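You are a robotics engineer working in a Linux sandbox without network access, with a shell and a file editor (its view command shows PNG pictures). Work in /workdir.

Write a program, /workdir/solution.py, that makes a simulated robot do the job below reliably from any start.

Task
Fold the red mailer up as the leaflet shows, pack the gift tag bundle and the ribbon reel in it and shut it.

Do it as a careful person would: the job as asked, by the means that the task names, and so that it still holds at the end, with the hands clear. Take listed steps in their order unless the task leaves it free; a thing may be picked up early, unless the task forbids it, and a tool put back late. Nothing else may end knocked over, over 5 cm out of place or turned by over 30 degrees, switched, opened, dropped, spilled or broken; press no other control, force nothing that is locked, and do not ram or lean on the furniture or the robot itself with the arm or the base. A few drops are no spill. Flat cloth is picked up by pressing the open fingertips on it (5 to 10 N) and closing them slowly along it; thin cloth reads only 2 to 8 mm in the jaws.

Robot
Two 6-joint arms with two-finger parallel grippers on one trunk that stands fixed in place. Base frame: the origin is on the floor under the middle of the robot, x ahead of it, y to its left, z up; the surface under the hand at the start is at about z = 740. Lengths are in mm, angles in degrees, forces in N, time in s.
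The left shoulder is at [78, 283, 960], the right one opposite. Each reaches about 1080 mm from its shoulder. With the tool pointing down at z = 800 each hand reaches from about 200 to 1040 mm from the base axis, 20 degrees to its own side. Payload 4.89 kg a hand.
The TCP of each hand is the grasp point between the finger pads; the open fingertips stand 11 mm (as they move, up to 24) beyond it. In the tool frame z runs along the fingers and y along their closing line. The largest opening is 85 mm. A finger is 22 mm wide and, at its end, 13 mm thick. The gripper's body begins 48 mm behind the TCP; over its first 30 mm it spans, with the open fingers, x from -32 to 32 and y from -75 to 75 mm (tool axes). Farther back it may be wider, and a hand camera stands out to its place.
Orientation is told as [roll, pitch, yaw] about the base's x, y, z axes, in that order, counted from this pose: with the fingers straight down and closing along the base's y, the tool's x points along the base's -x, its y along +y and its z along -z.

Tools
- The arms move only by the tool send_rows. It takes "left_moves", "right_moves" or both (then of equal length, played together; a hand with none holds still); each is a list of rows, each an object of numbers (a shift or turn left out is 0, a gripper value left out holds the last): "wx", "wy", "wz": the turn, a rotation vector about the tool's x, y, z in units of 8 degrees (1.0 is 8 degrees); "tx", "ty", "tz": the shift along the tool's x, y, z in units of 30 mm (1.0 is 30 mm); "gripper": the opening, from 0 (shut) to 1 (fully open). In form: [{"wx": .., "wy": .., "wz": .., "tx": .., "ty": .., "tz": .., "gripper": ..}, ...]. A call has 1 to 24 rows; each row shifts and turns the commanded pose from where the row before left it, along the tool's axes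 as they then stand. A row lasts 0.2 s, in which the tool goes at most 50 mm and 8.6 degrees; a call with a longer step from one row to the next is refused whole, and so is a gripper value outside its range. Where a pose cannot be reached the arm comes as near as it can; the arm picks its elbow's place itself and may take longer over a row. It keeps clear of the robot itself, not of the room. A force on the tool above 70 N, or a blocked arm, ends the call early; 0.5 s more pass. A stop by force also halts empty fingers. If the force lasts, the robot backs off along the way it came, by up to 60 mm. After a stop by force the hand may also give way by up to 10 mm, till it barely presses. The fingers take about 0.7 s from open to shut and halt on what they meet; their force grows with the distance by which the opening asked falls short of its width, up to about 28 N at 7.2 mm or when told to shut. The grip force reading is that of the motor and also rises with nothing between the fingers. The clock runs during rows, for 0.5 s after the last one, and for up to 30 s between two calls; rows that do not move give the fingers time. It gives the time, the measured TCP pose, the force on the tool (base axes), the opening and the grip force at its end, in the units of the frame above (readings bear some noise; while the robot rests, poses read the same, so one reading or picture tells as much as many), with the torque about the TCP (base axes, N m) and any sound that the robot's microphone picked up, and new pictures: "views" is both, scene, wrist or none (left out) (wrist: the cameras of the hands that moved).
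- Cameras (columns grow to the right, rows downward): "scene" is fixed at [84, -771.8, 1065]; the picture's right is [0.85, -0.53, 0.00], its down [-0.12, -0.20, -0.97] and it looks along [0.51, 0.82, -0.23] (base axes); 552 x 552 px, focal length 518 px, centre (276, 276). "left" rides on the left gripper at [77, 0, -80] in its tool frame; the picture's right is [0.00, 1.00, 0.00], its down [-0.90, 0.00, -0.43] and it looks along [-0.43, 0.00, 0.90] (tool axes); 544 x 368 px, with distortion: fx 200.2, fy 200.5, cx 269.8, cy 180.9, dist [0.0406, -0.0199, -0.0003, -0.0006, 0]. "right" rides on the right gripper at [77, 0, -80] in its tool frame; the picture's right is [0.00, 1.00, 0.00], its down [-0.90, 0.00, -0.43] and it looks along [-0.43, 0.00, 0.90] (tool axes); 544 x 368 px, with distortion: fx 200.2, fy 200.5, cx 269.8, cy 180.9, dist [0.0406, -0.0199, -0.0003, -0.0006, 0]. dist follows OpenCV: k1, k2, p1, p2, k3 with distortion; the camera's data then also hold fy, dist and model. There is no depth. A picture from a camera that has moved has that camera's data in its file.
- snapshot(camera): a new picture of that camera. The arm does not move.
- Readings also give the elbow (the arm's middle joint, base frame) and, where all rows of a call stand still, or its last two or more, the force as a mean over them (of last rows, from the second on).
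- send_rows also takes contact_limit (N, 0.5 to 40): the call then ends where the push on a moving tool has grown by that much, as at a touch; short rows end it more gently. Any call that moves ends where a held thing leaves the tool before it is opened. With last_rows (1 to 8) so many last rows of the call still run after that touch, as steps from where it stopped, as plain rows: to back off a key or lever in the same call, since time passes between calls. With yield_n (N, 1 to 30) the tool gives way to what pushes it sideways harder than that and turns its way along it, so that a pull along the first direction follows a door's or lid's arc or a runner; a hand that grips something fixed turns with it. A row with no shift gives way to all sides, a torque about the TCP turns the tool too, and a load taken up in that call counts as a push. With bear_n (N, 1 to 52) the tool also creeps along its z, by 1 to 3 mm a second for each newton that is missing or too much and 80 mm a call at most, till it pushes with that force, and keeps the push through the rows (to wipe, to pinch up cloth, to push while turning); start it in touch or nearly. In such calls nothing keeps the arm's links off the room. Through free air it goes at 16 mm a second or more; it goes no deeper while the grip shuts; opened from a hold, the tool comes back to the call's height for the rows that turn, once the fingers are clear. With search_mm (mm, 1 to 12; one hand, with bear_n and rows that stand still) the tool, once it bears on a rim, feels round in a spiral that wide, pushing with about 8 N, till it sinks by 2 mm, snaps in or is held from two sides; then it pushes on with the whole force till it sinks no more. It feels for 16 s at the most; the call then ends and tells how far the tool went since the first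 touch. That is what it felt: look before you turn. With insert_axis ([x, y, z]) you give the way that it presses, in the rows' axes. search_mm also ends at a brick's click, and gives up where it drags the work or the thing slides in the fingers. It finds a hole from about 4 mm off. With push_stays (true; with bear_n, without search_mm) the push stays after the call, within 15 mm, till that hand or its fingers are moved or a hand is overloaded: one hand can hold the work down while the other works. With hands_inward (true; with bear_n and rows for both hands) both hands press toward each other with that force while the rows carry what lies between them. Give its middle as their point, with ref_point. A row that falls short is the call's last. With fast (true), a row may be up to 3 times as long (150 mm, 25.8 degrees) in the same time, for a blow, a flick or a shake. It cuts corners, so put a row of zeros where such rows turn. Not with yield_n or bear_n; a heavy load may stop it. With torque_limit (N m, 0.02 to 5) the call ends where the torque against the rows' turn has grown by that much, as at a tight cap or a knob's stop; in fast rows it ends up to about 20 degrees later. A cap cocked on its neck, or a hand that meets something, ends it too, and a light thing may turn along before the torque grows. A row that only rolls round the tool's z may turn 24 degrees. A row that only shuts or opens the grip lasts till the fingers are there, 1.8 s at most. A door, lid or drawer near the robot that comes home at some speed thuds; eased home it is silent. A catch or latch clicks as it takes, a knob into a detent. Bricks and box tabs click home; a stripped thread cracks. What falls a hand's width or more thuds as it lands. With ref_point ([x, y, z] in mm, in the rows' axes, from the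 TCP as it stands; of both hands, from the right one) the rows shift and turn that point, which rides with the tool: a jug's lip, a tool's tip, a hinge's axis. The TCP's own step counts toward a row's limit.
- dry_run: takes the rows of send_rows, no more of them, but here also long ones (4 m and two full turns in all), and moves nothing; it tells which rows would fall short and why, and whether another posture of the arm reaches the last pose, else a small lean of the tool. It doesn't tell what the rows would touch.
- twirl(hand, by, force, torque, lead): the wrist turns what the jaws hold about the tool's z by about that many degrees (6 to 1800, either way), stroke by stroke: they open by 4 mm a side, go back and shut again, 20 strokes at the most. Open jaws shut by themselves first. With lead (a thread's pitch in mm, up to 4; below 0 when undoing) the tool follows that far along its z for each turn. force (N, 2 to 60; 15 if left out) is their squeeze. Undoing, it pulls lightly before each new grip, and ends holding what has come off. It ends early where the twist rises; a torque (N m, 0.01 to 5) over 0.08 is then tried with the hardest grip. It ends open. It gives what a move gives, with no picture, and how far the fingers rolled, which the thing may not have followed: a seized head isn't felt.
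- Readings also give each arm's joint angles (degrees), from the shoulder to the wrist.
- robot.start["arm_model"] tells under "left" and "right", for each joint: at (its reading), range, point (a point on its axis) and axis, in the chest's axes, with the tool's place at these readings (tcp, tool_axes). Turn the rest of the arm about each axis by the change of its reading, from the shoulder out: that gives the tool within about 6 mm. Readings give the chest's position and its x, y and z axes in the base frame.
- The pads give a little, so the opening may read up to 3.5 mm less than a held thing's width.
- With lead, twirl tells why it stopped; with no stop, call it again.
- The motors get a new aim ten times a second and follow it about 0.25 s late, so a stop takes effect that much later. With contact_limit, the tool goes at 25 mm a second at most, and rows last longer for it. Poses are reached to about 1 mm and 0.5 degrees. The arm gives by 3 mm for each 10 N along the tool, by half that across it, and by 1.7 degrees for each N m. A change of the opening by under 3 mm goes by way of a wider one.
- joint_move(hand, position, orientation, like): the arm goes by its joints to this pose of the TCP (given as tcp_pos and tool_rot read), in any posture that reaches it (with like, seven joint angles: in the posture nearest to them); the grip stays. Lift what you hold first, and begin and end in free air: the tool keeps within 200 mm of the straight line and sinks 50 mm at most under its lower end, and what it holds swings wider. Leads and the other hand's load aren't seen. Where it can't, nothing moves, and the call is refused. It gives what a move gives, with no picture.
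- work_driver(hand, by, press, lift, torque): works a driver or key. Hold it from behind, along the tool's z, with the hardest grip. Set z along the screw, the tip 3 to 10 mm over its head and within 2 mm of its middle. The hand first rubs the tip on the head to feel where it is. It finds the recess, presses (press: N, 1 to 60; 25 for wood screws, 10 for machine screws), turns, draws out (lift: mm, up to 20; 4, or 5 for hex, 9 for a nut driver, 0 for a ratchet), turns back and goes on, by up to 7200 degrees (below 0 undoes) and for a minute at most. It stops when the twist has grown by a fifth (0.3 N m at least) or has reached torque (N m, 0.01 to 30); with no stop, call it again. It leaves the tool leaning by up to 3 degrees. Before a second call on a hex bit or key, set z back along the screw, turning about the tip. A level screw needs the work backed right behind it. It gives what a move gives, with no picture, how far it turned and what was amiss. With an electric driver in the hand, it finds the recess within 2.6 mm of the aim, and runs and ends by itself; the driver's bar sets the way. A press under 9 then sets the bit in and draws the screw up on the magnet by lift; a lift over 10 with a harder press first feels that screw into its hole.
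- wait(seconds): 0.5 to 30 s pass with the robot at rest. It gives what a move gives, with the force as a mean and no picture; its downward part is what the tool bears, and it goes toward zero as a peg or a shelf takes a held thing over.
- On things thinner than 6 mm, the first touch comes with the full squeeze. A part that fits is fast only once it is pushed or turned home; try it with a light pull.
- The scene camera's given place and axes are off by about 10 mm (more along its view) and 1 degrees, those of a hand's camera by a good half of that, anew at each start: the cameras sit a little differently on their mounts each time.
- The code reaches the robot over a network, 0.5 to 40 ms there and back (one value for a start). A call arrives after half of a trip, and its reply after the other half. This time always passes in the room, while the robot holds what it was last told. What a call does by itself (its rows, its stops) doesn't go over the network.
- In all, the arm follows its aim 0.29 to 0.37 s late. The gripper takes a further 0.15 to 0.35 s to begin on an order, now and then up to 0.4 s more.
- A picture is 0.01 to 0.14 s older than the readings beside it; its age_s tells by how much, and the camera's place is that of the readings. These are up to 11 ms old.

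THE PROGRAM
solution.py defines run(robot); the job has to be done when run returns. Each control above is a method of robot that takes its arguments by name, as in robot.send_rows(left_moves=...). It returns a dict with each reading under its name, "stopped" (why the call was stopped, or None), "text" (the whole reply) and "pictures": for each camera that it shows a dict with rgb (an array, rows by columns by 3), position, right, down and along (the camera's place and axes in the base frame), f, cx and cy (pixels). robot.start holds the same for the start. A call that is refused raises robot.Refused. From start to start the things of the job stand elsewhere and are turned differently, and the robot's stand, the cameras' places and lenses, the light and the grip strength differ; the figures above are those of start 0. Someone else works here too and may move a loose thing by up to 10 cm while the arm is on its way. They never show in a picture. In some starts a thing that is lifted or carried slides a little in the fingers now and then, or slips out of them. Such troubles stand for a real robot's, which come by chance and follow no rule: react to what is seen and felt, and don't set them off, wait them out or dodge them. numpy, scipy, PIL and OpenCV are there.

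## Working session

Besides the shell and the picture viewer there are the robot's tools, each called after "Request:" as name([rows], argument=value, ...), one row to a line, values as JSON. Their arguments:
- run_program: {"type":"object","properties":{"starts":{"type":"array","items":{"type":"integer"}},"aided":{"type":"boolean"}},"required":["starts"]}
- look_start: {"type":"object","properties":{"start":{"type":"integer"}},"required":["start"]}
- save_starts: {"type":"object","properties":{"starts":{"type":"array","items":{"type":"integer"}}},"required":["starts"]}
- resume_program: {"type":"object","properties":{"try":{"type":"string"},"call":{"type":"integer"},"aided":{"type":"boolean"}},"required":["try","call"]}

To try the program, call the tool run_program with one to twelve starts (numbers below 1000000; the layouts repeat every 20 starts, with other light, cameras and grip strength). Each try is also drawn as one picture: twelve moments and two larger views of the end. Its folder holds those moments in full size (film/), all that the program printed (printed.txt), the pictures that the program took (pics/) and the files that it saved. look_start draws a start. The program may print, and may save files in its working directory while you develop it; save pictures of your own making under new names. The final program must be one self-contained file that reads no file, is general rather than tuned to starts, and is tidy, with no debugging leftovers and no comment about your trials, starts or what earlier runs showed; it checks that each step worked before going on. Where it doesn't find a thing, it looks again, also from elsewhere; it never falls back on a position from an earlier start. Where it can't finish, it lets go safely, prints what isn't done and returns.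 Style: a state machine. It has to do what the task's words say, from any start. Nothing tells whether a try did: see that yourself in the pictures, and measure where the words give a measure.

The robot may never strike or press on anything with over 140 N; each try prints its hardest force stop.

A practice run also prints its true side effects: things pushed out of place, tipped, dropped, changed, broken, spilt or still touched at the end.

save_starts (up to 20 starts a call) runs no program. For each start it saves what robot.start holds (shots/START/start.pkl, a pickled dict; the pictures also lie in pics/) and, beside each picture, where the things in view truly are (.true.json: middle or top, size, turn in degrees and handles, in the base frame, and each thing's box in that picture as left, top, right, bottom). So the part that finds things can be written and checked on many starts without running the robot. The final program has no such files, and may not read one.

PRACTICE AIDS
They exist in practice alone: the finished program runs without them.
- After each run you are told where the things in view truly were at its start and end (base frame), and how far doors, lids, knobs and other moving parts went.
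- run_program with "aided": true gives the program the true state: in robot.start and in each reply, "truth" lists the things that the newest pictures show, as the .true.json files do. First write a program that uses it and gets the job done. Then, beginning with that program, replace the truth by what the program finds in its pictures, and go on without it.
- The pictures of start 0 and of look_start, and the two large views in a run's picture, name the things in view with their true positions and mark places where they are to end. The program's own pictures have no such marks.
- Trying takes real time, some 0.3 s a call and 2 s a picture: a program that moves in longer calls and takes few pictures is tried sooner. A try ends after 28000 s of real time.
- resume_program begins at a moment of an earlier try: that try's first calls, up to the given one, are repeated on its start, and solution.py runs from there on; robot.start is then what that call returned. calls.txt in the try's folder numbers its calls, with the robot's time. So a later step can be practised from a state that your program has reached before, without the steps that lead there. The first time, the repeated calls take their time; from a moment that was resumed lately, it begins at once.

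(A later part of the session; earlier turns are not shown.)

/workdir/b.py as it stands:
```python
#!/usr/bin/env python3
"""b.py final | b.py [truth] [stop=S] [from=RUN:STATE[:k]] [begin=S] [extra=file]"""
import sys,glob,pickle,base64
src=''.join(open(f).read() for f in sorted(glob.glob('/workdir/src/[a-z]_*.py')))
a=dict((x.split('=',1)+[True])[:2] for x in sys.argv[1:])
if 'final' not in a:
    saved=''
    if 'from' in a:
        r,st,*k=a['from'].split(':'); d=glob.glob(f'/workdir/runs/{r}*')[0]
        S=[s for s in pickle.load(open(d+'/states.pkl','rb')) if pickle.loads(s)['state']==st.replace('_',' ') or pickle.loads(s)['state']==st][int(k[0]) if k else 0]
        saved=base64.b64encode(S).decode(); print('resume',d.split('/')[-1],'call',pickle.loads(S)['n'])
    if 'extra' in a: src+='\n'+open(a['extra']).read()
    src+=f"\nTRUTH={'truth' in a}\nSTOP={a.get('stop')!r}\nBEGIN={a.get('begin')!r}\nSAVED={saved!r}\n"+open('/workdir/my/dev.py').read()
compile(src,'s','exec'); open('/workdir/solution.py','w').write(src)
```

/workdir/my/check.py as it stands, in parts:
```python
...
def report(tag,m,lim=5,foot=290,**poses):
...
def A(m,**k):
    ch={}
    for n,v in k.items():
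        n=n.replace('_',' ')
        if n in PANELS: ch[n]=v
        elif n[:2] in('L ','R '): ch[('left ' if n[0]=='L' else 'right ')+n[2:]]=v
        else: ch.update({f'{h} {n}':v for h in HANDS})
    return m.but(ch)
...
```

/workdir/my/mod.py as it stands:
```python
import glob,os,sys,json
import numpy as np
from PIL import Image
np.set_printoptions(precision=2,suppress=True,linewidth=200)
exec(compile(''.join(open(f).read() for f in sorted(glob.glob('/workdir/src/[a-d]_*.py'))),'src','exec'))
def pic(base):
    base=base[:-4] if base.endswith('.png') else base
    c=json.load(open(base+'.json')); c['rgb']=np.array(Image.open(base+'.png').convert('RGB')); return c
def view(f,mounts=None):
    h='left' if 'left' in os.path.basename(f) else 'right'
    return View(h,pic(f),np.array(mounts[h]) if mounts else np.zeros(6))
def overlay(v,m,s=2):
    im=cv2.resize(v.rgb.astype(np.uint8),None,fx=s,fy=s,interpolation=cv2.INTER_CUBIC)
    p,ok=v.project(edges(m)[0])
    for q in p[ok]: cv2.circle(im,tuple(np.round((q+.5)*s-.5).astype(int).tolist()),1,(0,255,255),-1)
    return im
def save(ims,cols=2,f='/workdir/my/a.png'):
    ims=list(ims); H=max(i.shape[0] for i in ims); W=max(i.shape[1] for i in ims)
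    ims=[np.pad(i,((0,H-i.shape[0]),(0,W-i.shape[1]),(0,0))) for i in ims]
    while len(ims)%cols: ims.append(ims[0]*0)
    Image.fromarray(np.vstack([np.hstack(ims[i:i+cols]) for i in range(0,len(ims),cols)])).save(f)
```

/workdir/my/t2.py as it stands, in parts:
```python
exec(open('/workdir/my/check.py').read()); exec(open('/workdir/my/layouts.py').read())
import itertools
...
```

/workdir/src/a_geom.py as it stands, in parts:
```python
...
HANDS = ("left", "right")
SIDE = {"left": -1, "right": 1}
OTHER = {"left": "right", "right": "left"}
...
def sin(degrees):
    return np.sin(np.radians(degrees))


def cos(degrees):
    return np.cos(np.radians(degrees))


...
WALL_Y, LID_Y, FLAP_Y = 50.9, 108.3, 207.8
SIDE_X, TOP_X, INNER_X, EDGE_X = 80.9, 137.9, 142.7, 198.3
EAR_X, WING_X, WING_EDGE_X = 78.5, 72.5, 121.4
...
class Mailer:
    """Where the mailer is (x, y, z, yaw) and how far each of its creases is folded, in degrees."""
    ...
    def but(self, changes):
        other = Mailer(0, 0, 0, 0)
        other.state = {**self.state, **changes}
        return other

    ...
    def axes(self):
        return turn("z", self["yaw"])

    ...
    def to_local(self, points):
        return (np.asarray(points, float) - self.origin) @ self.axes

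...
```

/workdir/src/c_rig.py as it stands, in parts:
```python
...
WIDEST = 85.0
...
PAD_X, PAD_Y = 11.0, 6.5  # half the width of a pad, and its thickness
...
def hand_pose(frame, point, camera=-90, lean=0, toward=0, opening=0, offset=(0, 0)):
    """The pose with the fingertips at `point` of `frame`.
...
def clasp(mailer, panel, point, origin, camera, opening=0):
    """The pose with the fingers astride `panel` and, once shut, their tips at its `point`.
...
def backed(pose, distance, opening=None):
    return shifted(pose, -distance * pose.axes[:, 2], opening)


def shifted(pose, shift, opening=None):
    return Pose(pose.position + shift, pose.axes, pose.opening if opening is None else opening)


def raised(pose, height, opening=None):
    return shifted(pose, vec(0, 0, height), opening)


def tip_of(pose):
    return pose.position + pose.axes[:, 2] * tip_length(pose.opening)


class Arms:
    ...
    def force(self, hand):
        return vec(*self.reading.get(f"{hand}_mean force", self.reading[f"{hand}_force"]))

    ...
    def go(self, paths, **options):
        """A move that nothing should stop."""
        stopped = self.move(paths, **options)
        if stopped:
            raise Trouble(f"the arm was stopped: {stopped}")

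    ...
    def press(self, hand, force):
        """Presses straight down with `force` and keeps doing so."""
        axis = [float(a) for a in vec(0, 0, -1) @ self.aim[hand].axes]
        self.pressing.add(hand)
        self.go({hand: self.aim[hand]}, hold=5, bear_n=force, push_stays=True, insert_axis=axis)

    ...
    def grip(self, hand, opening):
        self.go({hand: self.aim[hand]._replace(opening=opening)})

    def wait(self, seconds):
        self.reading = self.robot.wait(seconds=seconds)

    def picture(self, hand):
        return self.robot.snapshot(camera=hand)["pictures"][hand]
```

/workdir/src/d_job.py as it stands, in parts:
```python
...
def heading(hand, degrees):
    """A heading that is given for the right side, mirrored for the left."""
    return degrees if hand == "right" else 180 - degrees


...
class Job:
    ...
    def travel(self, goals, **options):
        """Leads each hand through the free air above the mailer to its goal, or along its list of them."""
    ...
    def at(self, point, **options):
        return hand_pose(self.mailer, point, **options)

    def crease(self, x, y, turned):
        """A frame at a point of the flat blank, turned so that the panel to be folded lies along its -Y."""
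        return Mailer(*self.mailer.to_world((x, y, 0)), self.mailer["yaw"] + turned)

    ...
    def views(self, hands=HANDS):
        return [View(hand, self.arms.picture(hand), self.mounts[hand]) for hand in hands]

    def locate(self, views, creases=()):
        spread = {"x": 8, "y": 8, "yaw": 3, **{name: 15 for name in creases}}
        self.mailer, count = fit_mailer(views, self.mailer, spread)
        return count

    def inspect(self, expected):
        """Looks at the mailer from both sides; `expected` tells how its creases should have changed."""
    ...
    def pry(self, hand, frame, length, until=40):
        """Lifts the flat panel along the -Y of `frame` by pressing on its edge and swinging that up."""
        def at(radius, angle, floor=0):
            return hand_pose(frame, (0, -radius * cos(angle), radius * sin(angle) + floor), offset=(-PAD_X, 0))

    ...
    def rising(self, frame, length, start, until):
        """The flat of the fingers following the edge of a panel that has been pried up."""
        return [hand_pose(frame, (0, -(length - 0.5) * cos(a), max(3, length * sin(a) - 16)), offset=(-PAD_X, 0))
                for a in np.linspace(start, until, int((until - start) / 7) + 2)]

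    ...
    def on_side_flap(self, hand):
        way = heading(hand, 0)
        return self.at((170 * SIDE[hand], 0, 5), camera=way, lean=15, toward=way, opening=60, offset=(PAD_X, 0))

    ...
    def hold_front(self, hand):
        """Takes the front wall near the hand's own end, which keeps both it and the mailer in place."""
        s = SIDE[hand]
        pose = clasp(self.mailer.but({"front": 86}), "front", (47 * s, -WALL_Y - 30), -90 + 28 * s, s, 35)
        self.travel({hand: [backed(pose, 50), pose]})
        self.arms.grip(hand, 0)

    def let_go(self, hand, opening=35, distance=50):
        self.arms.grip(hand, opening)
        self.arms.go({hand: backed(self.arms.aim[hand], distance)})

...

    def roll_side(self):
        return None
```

```bash
cd /workdir && python3 - <<'E'
s=open('src/d_job.py').read()
a=s.index("    def roll_side")
s=s[:a]+'''    def hold_side(self, hand):
        """Takes a finished side wall from above."""
        pose = self.at((EAR_X * SIDE[hand], -8, 30), lean=25, toward=-90, opening=30)
        self.travel({hand: [backed(pose, 40), pose]})
        self.arms.grip(hand, 0)

    def astride(self, hand, outside, z, opening):
        """The fingers across a side wall, with the outer pad at X = `outside`."""
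        return self.at((SIDE[hand] * (outside - opening / 2), -4, z), lean=8, toward=-90, opening=opening)

    def roll_side(self):
        hand = "left" if self.mailer["right inner"] > 60 else "right"
        holder, s = OTHER[hand], SIDE[hand]
        hinge, length = (TOP_X + INNER_X) / 2, EDGE_X - (TOP_X + INNER_X) / 2
        self.travel({hand: hand_pose(self.crease(s * hinge, -26, 90 * s), (0, -length - 16, 45))})
        if self.mailer[f"{holder} inner"] > 60:
            self.hold_side(holder)
        else:
            self.travel({holder: self.on_side_flap(holder)})
            self.arms.press(holder, 30)
        self.locate(self.views())
        frame = self.crease(s * hinge, -26, 90 * s)
        self.pry(hand, frame, length)
        path = self.rising(frame, length, 8, 65)
        self.arms.go({hand: [shifted(path[0], -5 * frame.axes[:, 1]), *path]}, step=10)
        path = []
        for angle in range(0, 91, 10):
            share = np.interp(angle, (20, 80), (0, 1))
            x = SIDE_X + 70 * cos(31 + angle) + PAD_X - share * (PAD_X - PAD_Y)
            path.append(self.at((s * x, -26 + 22 * share, 70 * sin(31 + angle)), camera=heading(hand, -90 * share),
                                lean=8 * share, toward=-90))
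        self.arms.go({hand: path}, step=10)
        self.arms.go({hand: [self.astride(hand, 47 + opening, 59, opening) for opening in (8, 16, 24, 32, 40)]}, hold=4)
        self.arms.go({hand: [self.astride(hand, *stage) for stage in ((86, 48, 40), (84, 38, 34))]}, step=5, hold=2)
        self.arms.go({hand: [self.astride(hand, *stage) for stage in ((83, 33, 28), (83, 28, 22), (82, 25, 16), (82, 24, 10))]}, step=2, hold=2)
        self.arms.grip(hand, 0)
        self.arms.wait(2)
        self.let_go(hand, 24)
        if holder not in self.arms.pressing:
            self.let_go(holder, 24)
        self.inspect({f"{hand} {panel}": 90 for panel in ("outer", "top", "inner")})
        return "roll_side" if hand == "right" else "pack"
'''
open('src/d_job.py','w').write(s)
E
cat > my/t3.py <<'E'
exec(open('/workdir/my/check.py').read())
j=Job.__new__(Job); m=j.mailer=A(Mailer(511,0,740,-90),front=86,back=77,R_wing=22,front_ear=96,back_ear=89)
m2=A(m,L_outer=90,L_top=90,L_inner=90)
hold=j.at((-EAR_X, -8, 30), lean=25, toward=-90, opening=6.4)
for (o,z,op),(B) in zip(((87,59,40),(86,48,40),(84,38,34),(83,28,22),(82,24,6.4)),(45,55,65,78,90)):
    report(f'{z}',A(m2,R_outer=90,R_top=B,R_inner=B),12,right=j.astride('right',o,z,op),left=hold)
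E
python3 my/t3.py; ./b.py truth from=025:roll_side stop=pack
```

```text
59: [R pad:R_inner=-3 back:R_inner=2 pad:R_top=5 pad:R_outer=5] [L pad:L_front_ear=-3 pad:L_top=-0 pad:L_outer=-0 pad:L_inner=0 knuckle:L_outer=3 knuckle:L_top=3] ARMS link/link=13
48: [R pad:R_inner=-2 pad:R_top=4 pad:R_outer=4 back:R_inner=4 pad:R_back_ear=9 pad:R_front_ear=11] [L pad:L_front_ear=-3 pad:L_top=-0 pad:L_outer=-0 pad:L_inner=0 knuckle:L_outer=3 knuckle:L_top=3] ARMS link/link=12
38: [R pad:R_inner=-1 pad:R_top=2 pad:R_outer=2 pad:R_back_ear=6 back:R_inner=7 pad:R_front_ear=9] [L pad:L_front_ear=-3 pad:L_top=-0 pad:L_outer=-0 pad:L_inner=0 knuckle:L_outer=3 knuckle:L_top=3] ARMS link/link=11
28: [R pad:R_inner=0 pad:R_top=1 pad:R_outer=1 pad:R_back_ear=4 lobe:R_top=7 lobe:R_outer=7] [L pad:L_front_ear=-3 pad:L_top=-0 pad:L_outer=-0 pad:L_inner=0 knuckle:L_outer=3 knuckle:L_top=3] ARMS link/link=18
24: [R pad:R_front_ear=-3 pad:R_inner=-0 pad:R_top=-0 pad:R_outer=0 pad:R_back_ear=2 back:R_front_ear=4] [L pad:L_front_ear=-3 pad:L_top=-0 pad:L_outer=-0 pad:L_inner=0 knuckle:L_outer=3 knuckle:L_top=3] ARMS link/link=27
resume 025_start17 call 116
```

```bash
cd /workdir && sed -i 's/pose = self.at((EAR_X \* SIDE\[hand\], -8, 30), lean=25, toward=-90, opening=30)/pose = self.at((EAR_X * SIDE[hand], -14, 32), lean=35, toward=-90, opening=30)/' src/d_job.py && ./b.py truth from=025:roll_side stop=pack
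```

```text
resume 025_start17 call 116
```

Request:
resume_program(try="025_start17", call=116, aided=true)

```text
start 17: the program crashed; ended at 375 s after 35 calls; force stops 0; side effects: gift mailer left inner is still touched; picture: runs/026_start17/film.png
truly, at the start (base frame, mm): red mailer middle [630.0, -1.0, 741.0], turned -81.0 degrees; gift tag bundle middle [768.0, 221.0, 748.0], turned 45.0 degrees; red mailer inside top [634.0, 0.0, 742.0], turned -81.0 degrees; ribbon reel middle [583.0, -248.0, 749.0], turned 157.0 degrees; red mailer left inner wall middle [604.0, 167.0, 741.0], turned to -0.0 degrees (shut 90.0, open 0.0); red mailer right inner wall middle [655.0, -170.0, 741.0], turned to -0.0 degrees (shut 90.0, open 0.0); red mailer left wall top middle [608.0, 138.0, 741.0], turned to -0.0 degrees (shut 90.0, open 0.0); red mailer right wall top middle [651.0, -140.0, 741.0], turned to -0.0 degrees (shut 90.0, open 0.0); red mailer left outer wall middle [613.0, 107.0, 741.0], turned to -0.0 degrees (shut 90.0, open 0.0); red mailer right outer wall middle [646.0, -109.0, 741.0], turned to -0.0 degrees (shut 90.0, open 0.0); red mailer left back ear middle [691.0, 110.0, 741.0], turned to 0.0 degrees (shut 90.0, open 0.0); red mailer left front ear middle [537.0, 87.0, 741.0], turned to -0.0 degrees (shut 90.0, open 0.0); red mailer right back ear middle [722.0, -89.0, 741.0], turned to 0.0 degrees (shut 90.0, open 0.0); red mailer right front ear middle [568.0, -112.0, 741.0], turned to -0.0 degrees (shut 90.0, open 0.0); red mailer left lid wing middle [773.0, 115.0, 741.0], turned to 0.0 degrees (shut 90.0, open 0.0); red mailer right lid wing middle [801.0, -70.0, 741.0], turned to 0.0 degrees (shut 90.0, open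 0.0)
truly, at the end (base frame, mm): red mailer middle [517.0, 2.0, 741.0], turned -90.0 degrees; gift tag bundle middle [506.0, 330.0, 748.0], turned 0.0 degrees; red mailer inside top [521.0, 2.0, 742.0], turned -90.0 degrees; ribbon reel middle [507.0, -310.0, 749.0], turned 157.0 degrees; red mailer left inner wall middle [517.0, 172.0, 741.0], turned to 0.8 degrees (shut 90.0, open 0.0); red mailer left wall top middle [517.0, 142.0, 741.0], turned to -0.7 degrees (shut 90.0, open 0.0); red mailer right inner wall middle [517.0, -155.0, 776.0], turned to 47.0 degrees (shut 90.0, open 0.0); red mailer left outer wall middle [517.0, 111.0, 741.0], turned to -0.1 degrees (shut 90.0, open 0.0); red mailer left back ear middle [552.0, 81.0, 772.0], turned to 88.1 degrees (shut 90.0, open 0.0); red mailer left front ear middle [486.0, 78.0, 769.0], turned to 95.7 degrees (shut 90.0, open 0.0); red mailer right outer wall middle [517.0, -107.0, 746.0], turned to 10.8 degrees (shut 90.0, open 0.0); red mailer right front ear middle [486.0, -77.0, 769.0], turned to 90.1 degrees (shut 90.0, open 0.0); red mailer left lid wing middle [591.0, 95.0, 846.0], turned to 0.7 degrees (shut 90.0, open 0.0); red mailer right back ear middle [552.0, -77.0, 772.0], turned to 90.1 degrees (shut 90.0, open 0.0); red mailer front wall middle [464.0, 2.0, 769.0], turned to 86.0 degrees (shut 90.0, open 0.0); red mailer back wall middle [574.0, 2.0, 769.0], turned to 76.9 degrees (shut 90.0, open 0.0)
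truly, parts that move: red mailer left inner wall turns from 90 (shut) to 0 (open) degrees: -0 at the start, -0 to 0.9 on the way, 0.8 at the end; red mailer right inner wall turns from 90 (shut) to 0 (open) degrees: -0 at the start, -0 to 50 on the way, 47 at the end; red mailer left wall top turns from 90 (shut) to 0 (open) degrees: -0 at the start, -0.8 to -0 on the way, -0.7 at the end; red mailer right wall top turns from 90 (shut) to 0 (open) degrees: -0 at the start, -0.2 to 13 on the way, -0.1 at the end; red mailer left outer wall turns from 90 (shut) to 0 (open) degrees: -0 at the start, -0.1 to 0.1 on the way, -0.1 at the end; red mailer right outer wall turns from 90 (shut) to 0 (open) degrees: -0 at the start, -0 to 10.9 on the way, 10.8 at the end; red mailer left back ear turns from 90 (shut) to 0 (open) degrees: 0 at the start, -0.9 to 150.3 on the way, 88.1 at the end; red mailer left front ear turns from 90 (shut) to 0 (open) degrees: -0 at the start, -0.8 to 162.4 on the way, 95.7 at the end
== roll_side at call 116
#117 311s travel<roll_side R(214,-27,45.6)o0
#118 315s travel<roll_side L(-159,0,9.7)o60
#119 317s press<roll_side L(-159,1,3.6)o63 F(-0.1,-2.1,20.3)
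   locate #121 115 0.4s err(-1.0,0.7,-0.1) 
#122 319s pry<roll_side R(213,-26,3.7)o0
#123 320s feel<pry R(213,-26,-0.4)o0 STOP
#124 322s pry<roll_side R(209,-26,-0.2)o0 F(3.0,0.2,1.6)
#125 323s pry<roll_side R(209,-26,-0.1)o0 F(7.4,1.3,0.4)
#126 325s pry<roll_side R(214,-27,0.4)o0
#127 328s pry<roll_side R(214,-26,17.2)o0 RI=6
#128 331s roll_side R(177,-26,36.1)o0 RI=50 RT=13 RO=3 M[516, 2, 741, -90, 0]
#129 336s roll_side R(53,-4,59.0)o0 RO=11
#130 338s roll_side R(67,-5,58.4)o40 RI=47 RT=-0
#131 340s roll_side R(68,-4,37.3)o34
#132 343s roll_side R(78,-4,23.6)o10 RFE=95
#133 344s grip<roll_side R(78,-4,23.2)o2 RFE=90
#134 347s wait<roll_side L(-158,-0,3.5)o63 F(-4.4,-2.3,29.0) R(78,-4,23.2)o2
#135 348s grip<let_go R(78,-5,23.8)o24
#136 349s let_go<roll_side R(80,-12,72.8)o24
#137 350s ease_off<travel L(-158,-2,9.9)o60 STOP:stopped in row 5 (left hand): the held thing left the tool; the commanded pose is now the measured one
#138 352s ease_off<travel L(-159,-0,13.9)o60
#139 356s travel<inspect L(-124,10,239.8)o85 R(126,9,237.9)o85
   locate #141 542 0.6s err(-0.6,-0.8,-0.1) RFE:97/90 RO:92/11 RT:91/-0 RI:90/47
== roll_side at call 141
#142 360s travel<roll_side R(214,-27,46.0)o0
#143 364s travel<roll_side L(-158,-0,7.2)o60
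#144 366s press<roll_side L(-158,0,3.6)o63 F(1.4,-2.9,21.7)
   locate #146 87 0.5s err(-0.2,-0.3,-0.2) 
#147 368s pry<roll_side R(215,-26,5.1)o0
#148 370s feel<pry R(216,-26,-0.3)o0 STOP
#149 371s pry<roll_side R(208,-25,0.0)o0
#150 373s pry<roll_side R(206,-25,-0.5)o0 F(0.4,0.2,1.6)
#151 375s pry<roll_side R(204,-26,-0.4)o0 F(1.3,0.4,2.8)
TRUE RI=47 RO=11 LBE=88 LFE=96 RBE=90 RFE=90 RW=22 front=86 back=77
Traceback (most recent call last):
  File "solution.py", line 943, in run
    state = job.step(state)
  File "solution.py", line 507, in step
    return getattr(self, state)()
           ~~~~~~~~~~~~~~~~~~~~^^
  File "solution.py", line 780, in roll_side
    self.pry(hand, frame, length)
    ~~~~~~~~^^^^^^^^^^^^^^^^^^^^^
  File "solution.py", line 602, in pry
    raise Trouble("no edge was felt")
<run_path>.Trouble: no edge was felt
```

```bash
cd /workdir && cat > my/x.py <<'E'
def x(self):
    hand,s='right',1
    self.arms.aim={h:self.arms.pose(h) for h in HANDS}; self.mailer=self.arms.robot.m
    for xx,z in ((169,36),(160,36),(151,36)):
        self.arms.go({hand:self.at((xx,-26,z),camera=0)},hold=4)
    for angle in range(10, 91, 10):
        x = SIDE_X + 70 * cos(31 + angle) + PAD_X
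        self.arms.go({hand:self.at((s * x, -26, 70 * sin(31 + angle)), camera=0)},hold=4)
        print(self.arms.force(hand)@self.mailer.axes)
Job.x=x
E
./b.py truth from=026:roll_side begin=x extra=my/x.py
```

```text
resume 026_start17 call 116
```

Request:
resume_program(try="026_start17", call=128, aided=true)

```text
start 17: the program ran to its end; ended at 350 s after 12 calls; force stops 0; side effects: gift mailer left inner is still touched; picture: runs/027_start17/film.png
truly, at the start (base frame, mm): red mailer middle [630.0, -1.0, 741.0], turned -81.0 degrees; gift tag bundle middle [768.0, 221.0, 748.0], turned 45.0 degrees; red mailer inside top [634.0, 0.0, 742.0], turned -81.0 degrees; ribbon reel middle [583.0, -248.0, 749.0], turned 157.0 degrees; red mailer left inner wall middle [604.0, 167.0, 741.0], turned to -0.0 degrees (shut 90.0, open 0.0); red mailer right inner wall middle [655.0, -170.0, 741.0], turned to -0.0 degrees (shut 90.0, open 0.0); red mailer left wall top middle [608.0, 138.0, 741.0], turned to -0.0 degrees (shut 90.0, open 0.0); red mailer right wall top middle [651.0, -140.0, 741.0], turned to -0.0 degrees (shut 90.0, open 0.0); red mailer left outer wall middle [613.0, 107.0, 741.0], turned to -0.0 degrees (shut 90.0, open 0.0); red mailer right outer wall middle [646.0, -109.0, 741.0], turned to -0.0 degrees (shut 90.0, open 0.0); red mailer left back ear middle [691.0, 110.0, 741.0], turned to 0.0 degrees (shut 90.0, open 0.0); red mailer left front ear middle [537.0, 87.0, 741.0], turned to -0.0 degrees (shut 90.0, open 0.0); red mailer right back ear middle [722.0, -89.0, 741.0], turned to 0.0 degrees (shut 90.0, open 0.0); red mailer right front ear middle [568.0, -112.0, 741.0], turned to -0.0 degrees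 (shut 90.0, open 0.0); red mailer left lid wing middle [773.0, 115.0, 741.0], turned to 0.0 degrees (shut 90.0, open 0.0); red mailer right lid wing middle [801.0, -70.0, 741.0], turned to 0.0 degrees (shut 90.0, open 0.0)
truly, at the end (base frame, mm): red mailer middle [517.0, 2.0, 741.0], turned -90.0 degrees; gift tag bundle middle [506.0, 330.0, 748.0], turned 0.0 degrees; red mailer inside top [521.0, 2.0, 742.0], turned -90.0 degrees; ribbon reel middle [507.0, -310.0, 749.0], turned 157.0 degrees; red mailer left inner wall middle [517.0, 172.0, 741.0], turned to 0.9 degrees (shut 90.0, open 0.0); red mailer left wall top middle [517.0, 142.0, 741.0], turned to -0.8 degrees (shut 90.0, open 0.0); red mailer left outer wall middle [517.0, 111.0, 741.0], turned to -0.0 degrees (shut 90.0, open 0.0); red mailer right front ear middle [486.0, -74.0, 769.0], turned to 97.1 degrees (shut 90.0, open 0.0); red mailer front wall middle [464.0, 2.0, 769.0], turned to 85.9 degrees (shut 90.0, open 0.0); red mailer right back ear middle [552.0, -77.0, 772.0], turned to 90.1 degrees (shut 90.0, open 0.0); red mailer left back ear middle [552.0, 81.0, 772.0], turned to 88.1 degrees (shut 90.0, open 0.0); red mailer left front ear middle [486.0, 78.0, 769.0], turned to 95.7 degrees (shut 90.0, open 0.0); red mailer right outer wall middle [517.0, -108.0, 743.0], turned to 4.2 degrees (shut 90.0, open 0.0); red mailer right lid wing middle [584.0, -90.0, 848.0], turned to 21.7 degrees (shut 90.0, open 0.0); red mailer back wall middle [574.0, 2.0, 769.0], turned to 76.9 degrees (shut 90.0, open 0.0); red mailer lid middle [591.0, 2.0, 845.0], turned to 0.8 degrees (shut 90.0, open 0.0)
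truly, parts that move: red mailer left inner wall turns from 90 (shut) to 0 (open) degrees: -0 at the start, -0 to 0.9 on the way, 0.9 at the end; red mailer right inner wall turns from 90 (shut) to 0 (open) degrees: -0 at the start, -0 to 94.4 on the way, 50.2 at the end; red mailer left wall top turns from 90 (shut) to 0 (open) degrees: -0 at the start, -0.8 to -0 on the way, -0.8 at the end; red mailer right wall top turns from 90 (shut) to 0 (open) degrees: -0 at the start, -0.4 to 13 on the way, -0.4 at the end; red mailer left outer wall turns from 90 (shut) to 0 (open) degrees: -0 at the start, -0.1 to 2.8 on the way, -0 at the end; red mailer right outer wall turns from 90 (shut) to 0 (open) degrees: -0 at the start, -0 to 19.2 on the way, 4.2 at the end; red mailer left back ear turns from 90 (shut) to 0 (open) degrees: 0 at the start, 0 to 88.1 on the way, 88.1 at the end; red mailer left front ear turns from 90 (shut) to 0 (open) degrees: -0 at the start, -0 to 95.8 on the way, 95.7 at the end
== x at call 116
#117 332s x R(169,-26,35.8)o0 RI=56 RO=6
#118 334s x R(160,-26,35.6)o0 RI=65
#119 336s x R(151,-27,36.3)o0 RI=76 RO=8
#120 337s x R(145,-27,46.2)o0 RI=78 RO=14
[1.  0.5 0.1]
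#121 339s x R(135,-27,55.0)o0 RI=90 LO=3 RO=18 M[517, 2, 745, -90, 3]
[ 1.  -0.2  0.1]
#122 341s x R(125,-27,61.0)o0 RI=94 RT=10 LO=0 RO=19 M[517, 2, 742, -90, 0]
[ 0.3 -0.2  0.2]
#123 342s x R(114,-27,66.0)o0 RI=50 RT=-0 RO=4
[-0.1  0.1  0.1]
#124 344s x R(102,-26,68.8)o0
[-0.  -0.2  0.1]
#125 346s x R(91,-27,70.2)o0
[-0.2 -0.   0.2]
#126 347s x R(79,-27,68.4)o0
[-0.2 -0.2 -0. ]
#127 349s x R(67,-27,64.9)o0
[-0.3 -0.3 -0.1]
#128 350s x R(57,-27,60.5)o0
[0.2 0.1 0.1]
TRUE RI=50 RO=4 LBE=88 LFE=96 RBE=90 RFE=97 RW=22 front=86 back=77
```

```bash
cd /workdir && cat > my/x.py <<'E'
def x(self):
    hand,s='right',1
    self.arms.aim={h:self.arms.pose(h) for h in HANDS}; self.mailer=self.arms.robot.m
    for y,z in ((0,35),(15,32),(27,26),(34,20),(38,14),(40,9),(40,6.5),(40,5),(15,38),(-25,45)):
        self.arms.go({hand:self.at((142-y+11,-20,z),camera=0)},hold=4,step=10)
Job.x=x
E
./b.py truth from=026:roll_side begin=x extra=my/x.py
```

```text
resume 026_start17 call 116
```

Request:
resume_program(try="026_start17", call=128, aided=true)

```text
start 17: the program ran to its end; ended at 350 s after 10 calls; force stops 0; side effects: gift mailer left inner is still touched; picture: runs/028_start17/film.png
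truly, at the start (base frame, mm): red mailer middle [630.0, -1.0, 741.0], turned -81.0 degrees; gift tag bundle middle [768.0, 221.0, 748.0], turned 45.0 degrees; red mailer inside top [634.0, 0.0, 742.0], turned -81.0 degrees; ribbon reel middle [583.0, -248.0, 749.0], turned 157.0 degrees; red mailer left inner wall middle [604.0, 167.0, 741.0], turned to -0.0 degrees (shut 90.0, open 0.0); red mailer right inner wall middle [655.0, -170.0, 741.0], turned to -0.0 degrees (shut 90.0, open 0.0); red mailer left wall top middle [608.0, 138.0, 741.0], turned to -0.0 degrees (shut 90.0, open 0.0); red mailer right wall top middle [651.0, -140.0, 741.0], turned to -0.0 degrees (shut 90.0, open 0.0); red mailer left outer wall middle [613.0, 107.0, 741.0], turned to -0.0 degrees (shut 90.0, open 0.0); red mailer right outer wall middle [646.0, -109.0, 741.0], turned to -0.0 degrees (shut 90.0, open 0.0); red mailer left back ear middle [691.0, 110.0, 741.0], turned to 0.0 degrees (shut 90.0, open 0.0); red mailer left front ear middle [537.0, 87.0, 741.0], turned to -0.0 degrees (shut 90.0, open 0.0); red mailer right back ear middle [722.0, -89.0, 741.0], turned to 0.0 degrees (shut 90.0, open 0.0); red mailer right front ear middle [568.0, -112.0, 741.0], turned to -0.0 degrees (shut 90.0, open 0.0); red mailer left lid wing middle [773.0, 115.0, 741.0], turned to 0.0 degrees (shut 90.0, open 0.0); red mailer right lid wing middle [801.0, -70.0, 741.0], turned to 0.0 degrees (shut 90.0, open 0.0)
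truly, at the end (base frame, mm): red mailer middle [517.0, 2.0, 741.0], turned -90.0 degrees; gift tag bundle middle [506.0, 330.0, 748.0], turned 0.0 degrees; red mailer inside top [521.0, 2.0, 742.0], turned -90.0 degrees; ribbon reel middle [507.0, -310.0, 749.0], turned 157.0 degrees; red mailer left inner wall middle [517.0, 172.0, 741.0], turned to 0.9 degrees (shut 90.0, open 0.0); red mailer left wall top middle [517.0, 142.0, 741.0], turned to -0.8 degrees (shut 90.0, open 0.0); red mailer left outer wall middle [517.0, 111.0, 741.0], turned to -0.0 degrees (shut 90.0, open 0.0); red mailer right inner wall middle [517.0, -136.0, 769.0], turned to 91.7 degrees (shut 90.0, open 0.0); red mailer left back ear middle [552.0, 81.0, 772.0], turned to 88.1 degrees (shut 90.0, open 0.0); red mailer left front ear middle [486.0, 78.0, 769.0], turned to 95.7 degrees (shut 90.0, open 0.0); red mailer right outer wall middle [517.0, -108.0, 741.0], turned to 0.0 degrees (shut 90.0, open 0.0); red mailer right front ear middle [486.0, -74.0, 769.0], turned to 97.1 degrees (shut 90.0, open 0.0); red mailer right back ear middle [552.0, -77.0, 772.0], turned to 90.1 degrees (shut 90.0, open 0.0); red mailer right lid wing middle [584.0, -90.0, 848.0], turned to 21.7 degrees (shut 90.0, open 0.0); red mailer left lid wing middle [591.0, 95.0, 846.0], turned to 0.8 degrees (shut 90.0, open 0.0); red mailer front wall middle [464.0, 2.0, 769.0], turned to 85.9 degrees (shut 90.0, open 0.0)
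truly, parts that move: red mailer left inner wall turns from 90 (shut) to 0 (open) degrees: -0 at the start, -0 to 0.9 on the way, 0.9 at the end; red mailer right inner wall turns from 90 (shut) to 0 (open) degrees: -0 at the start, -0 to 156.1 on the way, 91.7 at the end; red mailer left wall top turns from 90 (shut) to 0 (open) degrees: -0 at the start, -0.8 to -0 on the way, -0.8 at the end; red mailer right wall top turns from 90 (shut) to 0 (open) degrees: -0 at the start, -0 to 21.3 on the way, 7.6 at the end; red mailer left outer wall turns from 90 (shut) to 0 (open) degrees: -0 at the start, -0 to -0 on the way, -0 at the end; red mailer right outer wall turns from 90 (shut) to 0 (open) degrees: -0 at the start, -0 to 8.3 on the way, 0 at the end; red mailer left back ear turns from 90 (shut) to 0 (open) degrees: 0 at the start, 0 to 88.1 on the way, 88.1 at the end; red mailer left front ear turns from 90 (shut) to 0 (open) degrees: -0 at the start, -0 to 95.8 on the way, 95.7 at the end
== x at call 116
#117 333s x R(153,-20,34.6)o0 RI=71 RO=8
#118 335s x R(138,-20,31.6)o0 RI=107 RT=11
#119 336s x R(126,-21,26.0)o0 RI=132 RT=9 RO=2
#120 338s x R(119,-21,20.1)o0 RI=145 RO=1
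#121 340s x R(115,-20,14.9)o0 RI=154
#122 341s x R(113,-21,9.5)o0 F(0.1,0.7,1.4) RI=156 RT=14
#123 343s x R(113,-20,6.8)o0 F(0.2,-0.2,1.4) RT=19
#124 345s x R(113,-20,5.3)o0 F(-0.3,0.4,1.5) RT=21
#125 347s x R(138,-21,37.2)o0 RI=106 RT=9
#126 350s x R(178,-20,45.3)o0 RI=92
TRUE RI=92 RT=8 LBE=88 LFE=96 RBE=90 RFE=97 RW=22 front=86 back=77
```

```bash
cd /workdir && cat > my/x.py <<'E'
def strad(self,hand,x,z,lean,opening):
    s=SIDE[hand]
    return self.at((s*x,-4,z),lean=lean,toward=heading(hand,0),opening=opening,offset=(0,-s*opening/2))
def x(self):
    hand,s='right',1
    self.arms.aim={h:self.arms.pose(h)._replace(opening=0) for h in HANDS}; self.mailer=self.arms.robot.m
    def pinch(a,o=0):
        return clasp(self.mailer.but({f'{hand} outer':a,f'{hand} top':5,f'{hand} inner':90-a*.45}),f'{hand} inner',(s*(INNER_X+25),-12),heading(hand,0),-s,o)
    self.arms.go({hand:[raised(self.arms.aim[hand],40),backed(pinch(0,30),45),pinch(0,30)]},hold=2)
    self.arms.grip(hand,0)
    self.arms.go({hand:[pinch(a) for a in range(0,56,5)]},hold=2)
    self.arms.go({hand:[pinch(a) for a in range(50,24,-5)]},hold=2)
    self.let_go(hand,30,45)
    self.arms.go({hand:[strad(self,hand,175,70,35,85),strad(self,hand,165,9,35,85)]},hold=2)
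    for a in (15,30,45,60,75,90):
        self.arms.go({hand:strad(self,hand,SIDE_X+48*cos(a)+1.5*sin(a),48*sin(a)-1.5*cos(a),35,85)},hold=3,step=8)
    for st in ((82.5,48,35,50),(82.5,48,20,46),(82.5,48,8,42),(82.5,44,0,38),(82.5,36,0,32),(82.5,30,0,24),(82.5,25,0,16),(82,24,0,10)):
        self.arms.go({hand:strad(self,hand,*st)},hold=4,step=8)
    self.arms.grip(hand,0)
    self.arms.wait(2)
    self.let_go(hand,24)
    self.arms.picture('right')
Job.x=x
E
cat > my/t3.py <<'E'
exec(open('/workdir/my/check.py').read()); exec(open('my/x.py').read())
j=Job.__new__(Job); m=j.mailer=A(Mailer(511,0,740,-90),front=86,back=77,R_wing=22,front_ear=96,back_ear=89)
print(m.to_local(tip_of(strad(j,'right',100,40,35,85))),m.to_local(tip_of(strad(j,'left',100,40,35,85))))
for a in (15,30,45,60,75,90): report(a,A(m,R_outer=max(a,24),R_top=8,R_inner=82),10,right=strad(j,'right',SIDE_X+48*cos(a)+1.5*sin(a),48*sin(a)-1.5*cos(a),35,85))
report(a,A(m,R_outer=24,R_top=8,R_inner=82),10,right=strad(j,'right',165,9,35,85))
E
python3 my/t3.py
```

```text
[65.19 -4.   64.38] [-65.19  -4.    64.38]
15: [R pad:R_inner=0 pad:R_top=0 pad:R_outer=2 back:R_inner=7 back:R_top=7 pad:table=7]
30: [R pad:R_top=-4 pad:R_inner=-4 pad:R_outer=-3 back:R_inner=2 back:R_top=2 back:R_outer=4]
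45: [R pad:R_inner=-1 pad:R_top=-1 pad:R_outer=-0 back:R_inner=6 back:R_top=6 back:R_outer=6]
60: [R pad:R_outer=1 pad:R_top=2 pad:R_inner=3 back:R_outer=8 back:R_top=8 back:R_inner=10]
75: [R pad:R_outer=1 pad:R_top=4 pad:R_inner=6 back:R_outer=9]
90: [R pad:R_outer=1 pad:R_top=6 pad:R_back_ear=6 pad:R_front_ear=7 back:R_outer=9 pad:R_inner=9]
90: [R pad:R_inner=4 pad:table=5 back:table=6]
```

```bash
cd /workdir && ./b.py truth from=026:roll_side begin=x extra=my/x.py; cat runs/028*/calls.txt | tail -2 | cut -c1-100
```

```text
resume 026_start17 call 116
137 347.1 s send_rows
138 349.5 s send_rows
```

Request:
resume_program(try="028_start17", call=138, aided=true)

```text
start 17: the program ran to its end; ended at 406 s after 26 calls; force stops 0; side effects: gift mailer right front ear is still touched; gift mailer right side is still touched; gift mailer right roll is still touched; gift mailer right inner is still touched; gift mailer left inner is still touched; picture: runs/029_start17/film.png
truly, at the start (base frame, mm): red mailer middle [630.0, -1.0, 741.0], turned -81.0 degrees; gift tag bundle middle [768.0, 221.0, 748.0], turned 45.0 degrees; red mailer inside top [634.0, 0.0, 742.0], turned -81.0 degrees; ribbon reel middle [583.0, -248.0, 749.0], turned 157.0 degrees; red mailer left inner wall middle [604.0, 167.0, 741.0], turned to -0.0 degrees (shut 90.0, open 0.0); red mailer right inner wall middle [655.0, -170.0, 741.0], turned to -0.0 degrees (shut 90.0, open 0.0); red mailer left wall top middle [608.0, 138.0, 741.0], turned to -0.0 degrees (shut 90.0, open 0.0); red mailer right wall top middle [651.0, -140.0, 741.0], turned to -0.0 degrees (shut 90.0, open 0.0); red mailer left outer wall middle [613.0, 107.0, 741.0], turned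 to -0.0 degrees (shut 90.0, open 0.0); red mailer right outer wall middle [646.0, -109.0, 741.0], turned to -0.0 degrees (shut 90.0, open 0.0); red mailer left back ear middle [691.0, 110.0, 741.0], turned to 0.0 degrees (shut 90.0, open 0.0); red mailer left front ear middle [537.0, 87.0, 741.0], turned to -0.0 degrees (shut 90.0, open 0.0); red mailer right back ear middle [722.0, -89.0, 741.0], turned to 0.0 degrees (shut 90.0, open 0.0); red mailer right front ear middle [568.0, -112.0, 741.0], turned to -0.0 degrees (shut 90.0, open 0.0); red mailer left lid wing middle [773.0, 115.0, 741.0], turned to 0.0 degrees (shut 90.0, open 0.0); red mailer right lid wing middle [801.0, -70.0, 741.0], turned to 0.0 degrees (shut 90.0, open 0.0)
truly, at the end (base frame, mm): red mailer middle [517.0, 8.0, 783.0], turned -90.0 degrees; gift tag bundle middle [506.0, 330.0, 748.0], turned 0.0 degrees; red mailer inside top [521.0, 8.0, 784.0], turned -90.0 degrees; ribbon reel middle [507.0, -310.0, 749.0], turned 157.0 degrees; red mailer right outer wall middle [517.0, -84.0, 833.0], turned to 41.8 degrees (shut 90.0, open 0.0); red mailer left inner wall middle [517.0, 172.0, 741.0], turned to 9.4 degrees (shut 90.0, open 0.0); red mailer right inner wall middle [517.0, -73.0, 862.0], turned to 121.6 degrees (shut 90.0, open 0.0); red mailer right front ear middle [486.0, -61.0, 834.0], turned to 83.1 degrees (shut 90.0, open 0.0); red mailer left wall top middle [517.0, 142.0, 741.0], turned to 6.8 degrees (shut 90.0, open 0.0); red mailer right wall top middle [517.0, -99.0, 859.0], turned to -4.0 degrees (shut 90.0, open 0.0); red mailer right back ear middle [550.0, -57.0, 836.0], turned to 90.5 degrees (shut 90.0, open 0.0); red mailer left outer wall middle [517.0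, 112.0, 750.0], turned to 2.0 degrees (shut 90.0, open 0.0); red mailer left back ear middle [550.0, 92.0, 786.0], turned to 87.7 degrees (shut 90.0, open 0.0); red mailer left front ear middle [487.0, 89.0, 785.0], turned to 95.3 degrees (shut 90.0, open 0.0); red mailer front wall middle [464.0, 16.0, 809.0], turned to 87.1 degrees (shut 90.0, open 0.0); red mailer right lid wing middle [577.0, -47.0, 914.0], turned to 21.1 degrees (shut 90.0, open 0.0)
truly, parts that move: red mailer left inner wall turns from 90 (shut) to 0 (open) degrees: -0 at the start, -0 to 9.4 on the way, 9.4 at the end; red mailer right inner wall turns from 90 (shut) to 0 (open) degrees: -0 at the start, -0 to 156.1 on the way, 121.6 at the end; red mailer left wall top turns from 90 (shut) to 0 (open) degrees: -0 at the start, -1.1 to 6.8 on the way, 6.8 at the end; red mailer right wall top turns from 90 (shut) to 0 (open) degrees: -0 at the start, -4 to 21.3 on the way, -4 at the end; red mailer left outer wall turns from 90 (shut) to 0 (open) degrees: -0 at the start, -0.1 to 20.1 on the way, 2 at the end; red mailer right outer wall turns from 90 (shut) to 0 (open) degrees: -0 at the start, -0 to 64.4 on the way, 41.8 at the end; red mailer left back ear turns from 90 (shut) to 0 (open) degrees: 0 at the start, 0 to 88.1 on the way, 87.7 at the end; red mailer left front ear turns from 90 (shut) to 0 (open) degrees: -0 at the start, -0 to 95.8 on the way, 95.3 at the end
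== x at call 116
#117 353s x R(140,-13,26.9)o30
#118 355s grip<x R(140,-13,26.0)o2 F(1.7,-0.0,0.4) RI=90 RT=6
#119 358s x R(102,-13,71.8)o2 F(1.9,-1.2,1.5) RI=64 RO=55
#120 360s x R(129,-13,51.1)o2 RI=78 RO=25
#121 362s grip<let_go R(128,-13,52.0)o30
#122 362s let_go<x R(114,-12,94.1)o30
#123 365s x R(131,-5,31.1)o85
#124 368s x R(93,-6,33.9)o85
#125 369s x R(88,-5,46.2)o85 RO=32
#126 371s x R(81,-5,56.9)o85 LO=3 RO=38 M[517, 2, 745, -90, 3]
#127 372s x R(72,-5,64.8)o85 M[517, 2, 752, -90, 6]
#128 374s x R(62,-5,69.5)o85 LI=2 LT=2 LO=5 RO=41 M[517, 3, 758, -90, 9]
#129 376s x R(50,-5,71.8)o85 F(1.8,-0.2,0.5) LO=11 RO=48 M[517, 4, 761, -90, 13]
#130 378s x R(69,-5,63.5)o61 F(3.8,1.1,0.7) RI=114 LO=16 RO=22 RFE=75 M[517, 6, 771, -90, 19]
#131 380s x R(70,-5,58.8)o61 F(6.0,-2.5,1.9) RI=118 LT=-1 LO=20 RO=34 RFE=85 M[517, 6, 769, -90, 20]
#132 381s x R(69,-4,56.8)o62 F(7.1,-0.0,5.6) RI=116 RT=4 RO=46 RBE=112 RFE=96
#133 383s x R(69,-5,47.9)o62 F(7.3,0.4,2.2) RI=112 LO=16 RO=61 RBE=122 back=80 M[517, 5, 763, -90, 16]
#134 385s x R(70,-4,39.1)o62 F(4.2,1.0,1.3) LO=13 RO=64 RBE=132 back=82 M[517, 4, 759, -90, 13]
#135 386s x R(71,-5,34.7)o62 F(-2.2,2.6,1.2) LO=11 RBE=134 RFE=99 M[517, 3, 756, -90, 11]
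#136 388s x R(74,-5,28.6)o60 F(-3.5,2.6,0.4) LO=8 RFE=96 M[517, 2, 752, -90, 8]
#137 390s x R(77,-5,27.4)o59 F(-3.2,1.6,-0.1) LT=1 LO=4 RBE=130 RFE=92 M[517, 2, 752, -90, 6]
#138 396s grip<x R(77,-5,27.6)o59 F(-2.3,0.6,0.1) RBE=128 RFE=90
#139 398s wait<x L(-158,0,3.7)o64 F(-1.4,-3.1,29.5) R(77,-5,27.6)o59 F(-1.7,0.5,-0.1) LO=6 RO=62
#140 404s grip<let_go R(77,-5,28.0)o59 F(-1.3,0.4,-0.0) RBE=126 RFE=87
#141 406s let_go<x R(80,-5,76.7)o57 F(-8.5,0.6,-4.2) LI=9 RI=122 LT=7 RT=-4 LO=2 RO=42 RBE=90 RFE=83 M[517, 8, 783, -90, 18]
TRUE LI=9 RI=122 LT=7 RT=-4 LO=2 RO=42 LBE=88 LFE=95 RBE=90 RFE=83 RW=22 front=87 back=81
```

```bash
cd /workdir && python3 - <<'E'
s=open('src/d_job.py').read()
a=s.index("    def hold_side")
s=s[:a]+'''    def astride(self, hand, x, z, lean, opening):
        """The fingers across a side wall, with the tip of the outer pad at (`x`, `z`)."""
        s = SIDE[hand]
        return self.at((s * x, -4, z), lean=lean, toward=heading(hand, 0), opening=opening, offset=(0, -s * opening / 2))

    def crease_inner(self, hand):
        s, hinge = SIDE[hand], (TOP_X + INNER_X) / 2
        length = EDGE_X - hinge
        self.travel({hand: hand_pose(self.crease(s * hinge, -30, 90 * s), (0, -length - 16, 45))})
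        self.locate(self.views())
        frame = self.crease(s * hinge, -30, 90 * s)
        self.pry(hand, frame, length)
        path = self.rising(frame, length, 8, 65)
        over = [hand_pose(frame, (0, y, z), offset=(-PAD_X, 0)) for y, z in ((0, 35), (15, 32), (27, 26), (34, 19), (38, 7))]
        self.arms.go({hand: [shifted(path[0], -5 * frame.axes[:, 1]), *path, *over]}, step=10, hold=8)
        self.arms.go({hand: [over[1], hand_pose(frame, (0, -20, 45), offset=(-PAD_X, 0)), hand_pose(frame, (0, -30, 75))]}, step=20)

    def lift_outer(self, hand):
        s = SIDE[hand]

        def pinch(angle, opening=0):
            mailer = self.mailer.but({f"{hand} outer": angle, f"{hand} top": 5, f"{hand} inner": 90 - 0.45 * angle})
            return clasp(mailer, f"{hand} inner", (s * (INNER_X + 25), -12), heading(hand, 0), -s, opening)

        self.arms.go({hand: [backed(pinch(0, 36), 50), pinch(0, 36)]}, hold=2)
        self.arms.grip(hand, 0)
        self.arms.go({hand: [pinch(angle) for angle in (*range(5, 61, 5), *range(50, 24, -5))]})
        self.let_go(hand, 30, 45)

    def lock_side(self, hand):
        self.arms.go({hand: [self.astride(hand, 175, 70, 38, WIDEST), self.astride(hand, 165, 10, 38, WIDEST)]})
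        for a in range(15, 91, 15):
            self.arms.go({hand: self.astride(hand, SIDE_X + 48 * cos(a) + sin(a), 48 * sin(a) - cos(a), 38, WIDEST)}, step=8, hold=3)
        for stage in ((48, 38, 50), (48, 20, 46), (48, 8, 42), (44, 0, 38), (36, 0, 32), (30, 0, 24), (25, 0, 16), (24, 0, 10)):
            self.arms.go({hand: self.astride(hand, SIDE_X + 1, *stage)}, hold=4, step=8)
        self.arms.grip(hand, 0)
        self.arms.wait(2)
        self.let_go(hand, 24)

    def roll_side(self):
        hand = "left" if self.mailer["right outer"] > 60 else "right"
        self.hold_front(OTHER[hand])
        self.crease_inner(hand)
        self.lift_outer(hand)
        self.lock_side(hand)
        self.let_go(OTHER[hand])
        self.inspect({f"{hand} {panel}": 90 for panel in ("outer", "top", "inner")})
        return "roll_side" if hand == "right" else "pack"
'''
s=s.replace('(47 * s, -WALL_Y - 30), -90 + 28 * s','(40 * s, -WALL_Y - 30), -90 + 28 * s')
open('src/d_job.py','w').write(s)
E
cat > my/x.py <<'E'
def x(self):
    self.roll_side()
Job.x=x
E
./b.py truth from=025:roll_side begin=x extra=my/x.py
```

```text
resume 025_start17 call 116
```

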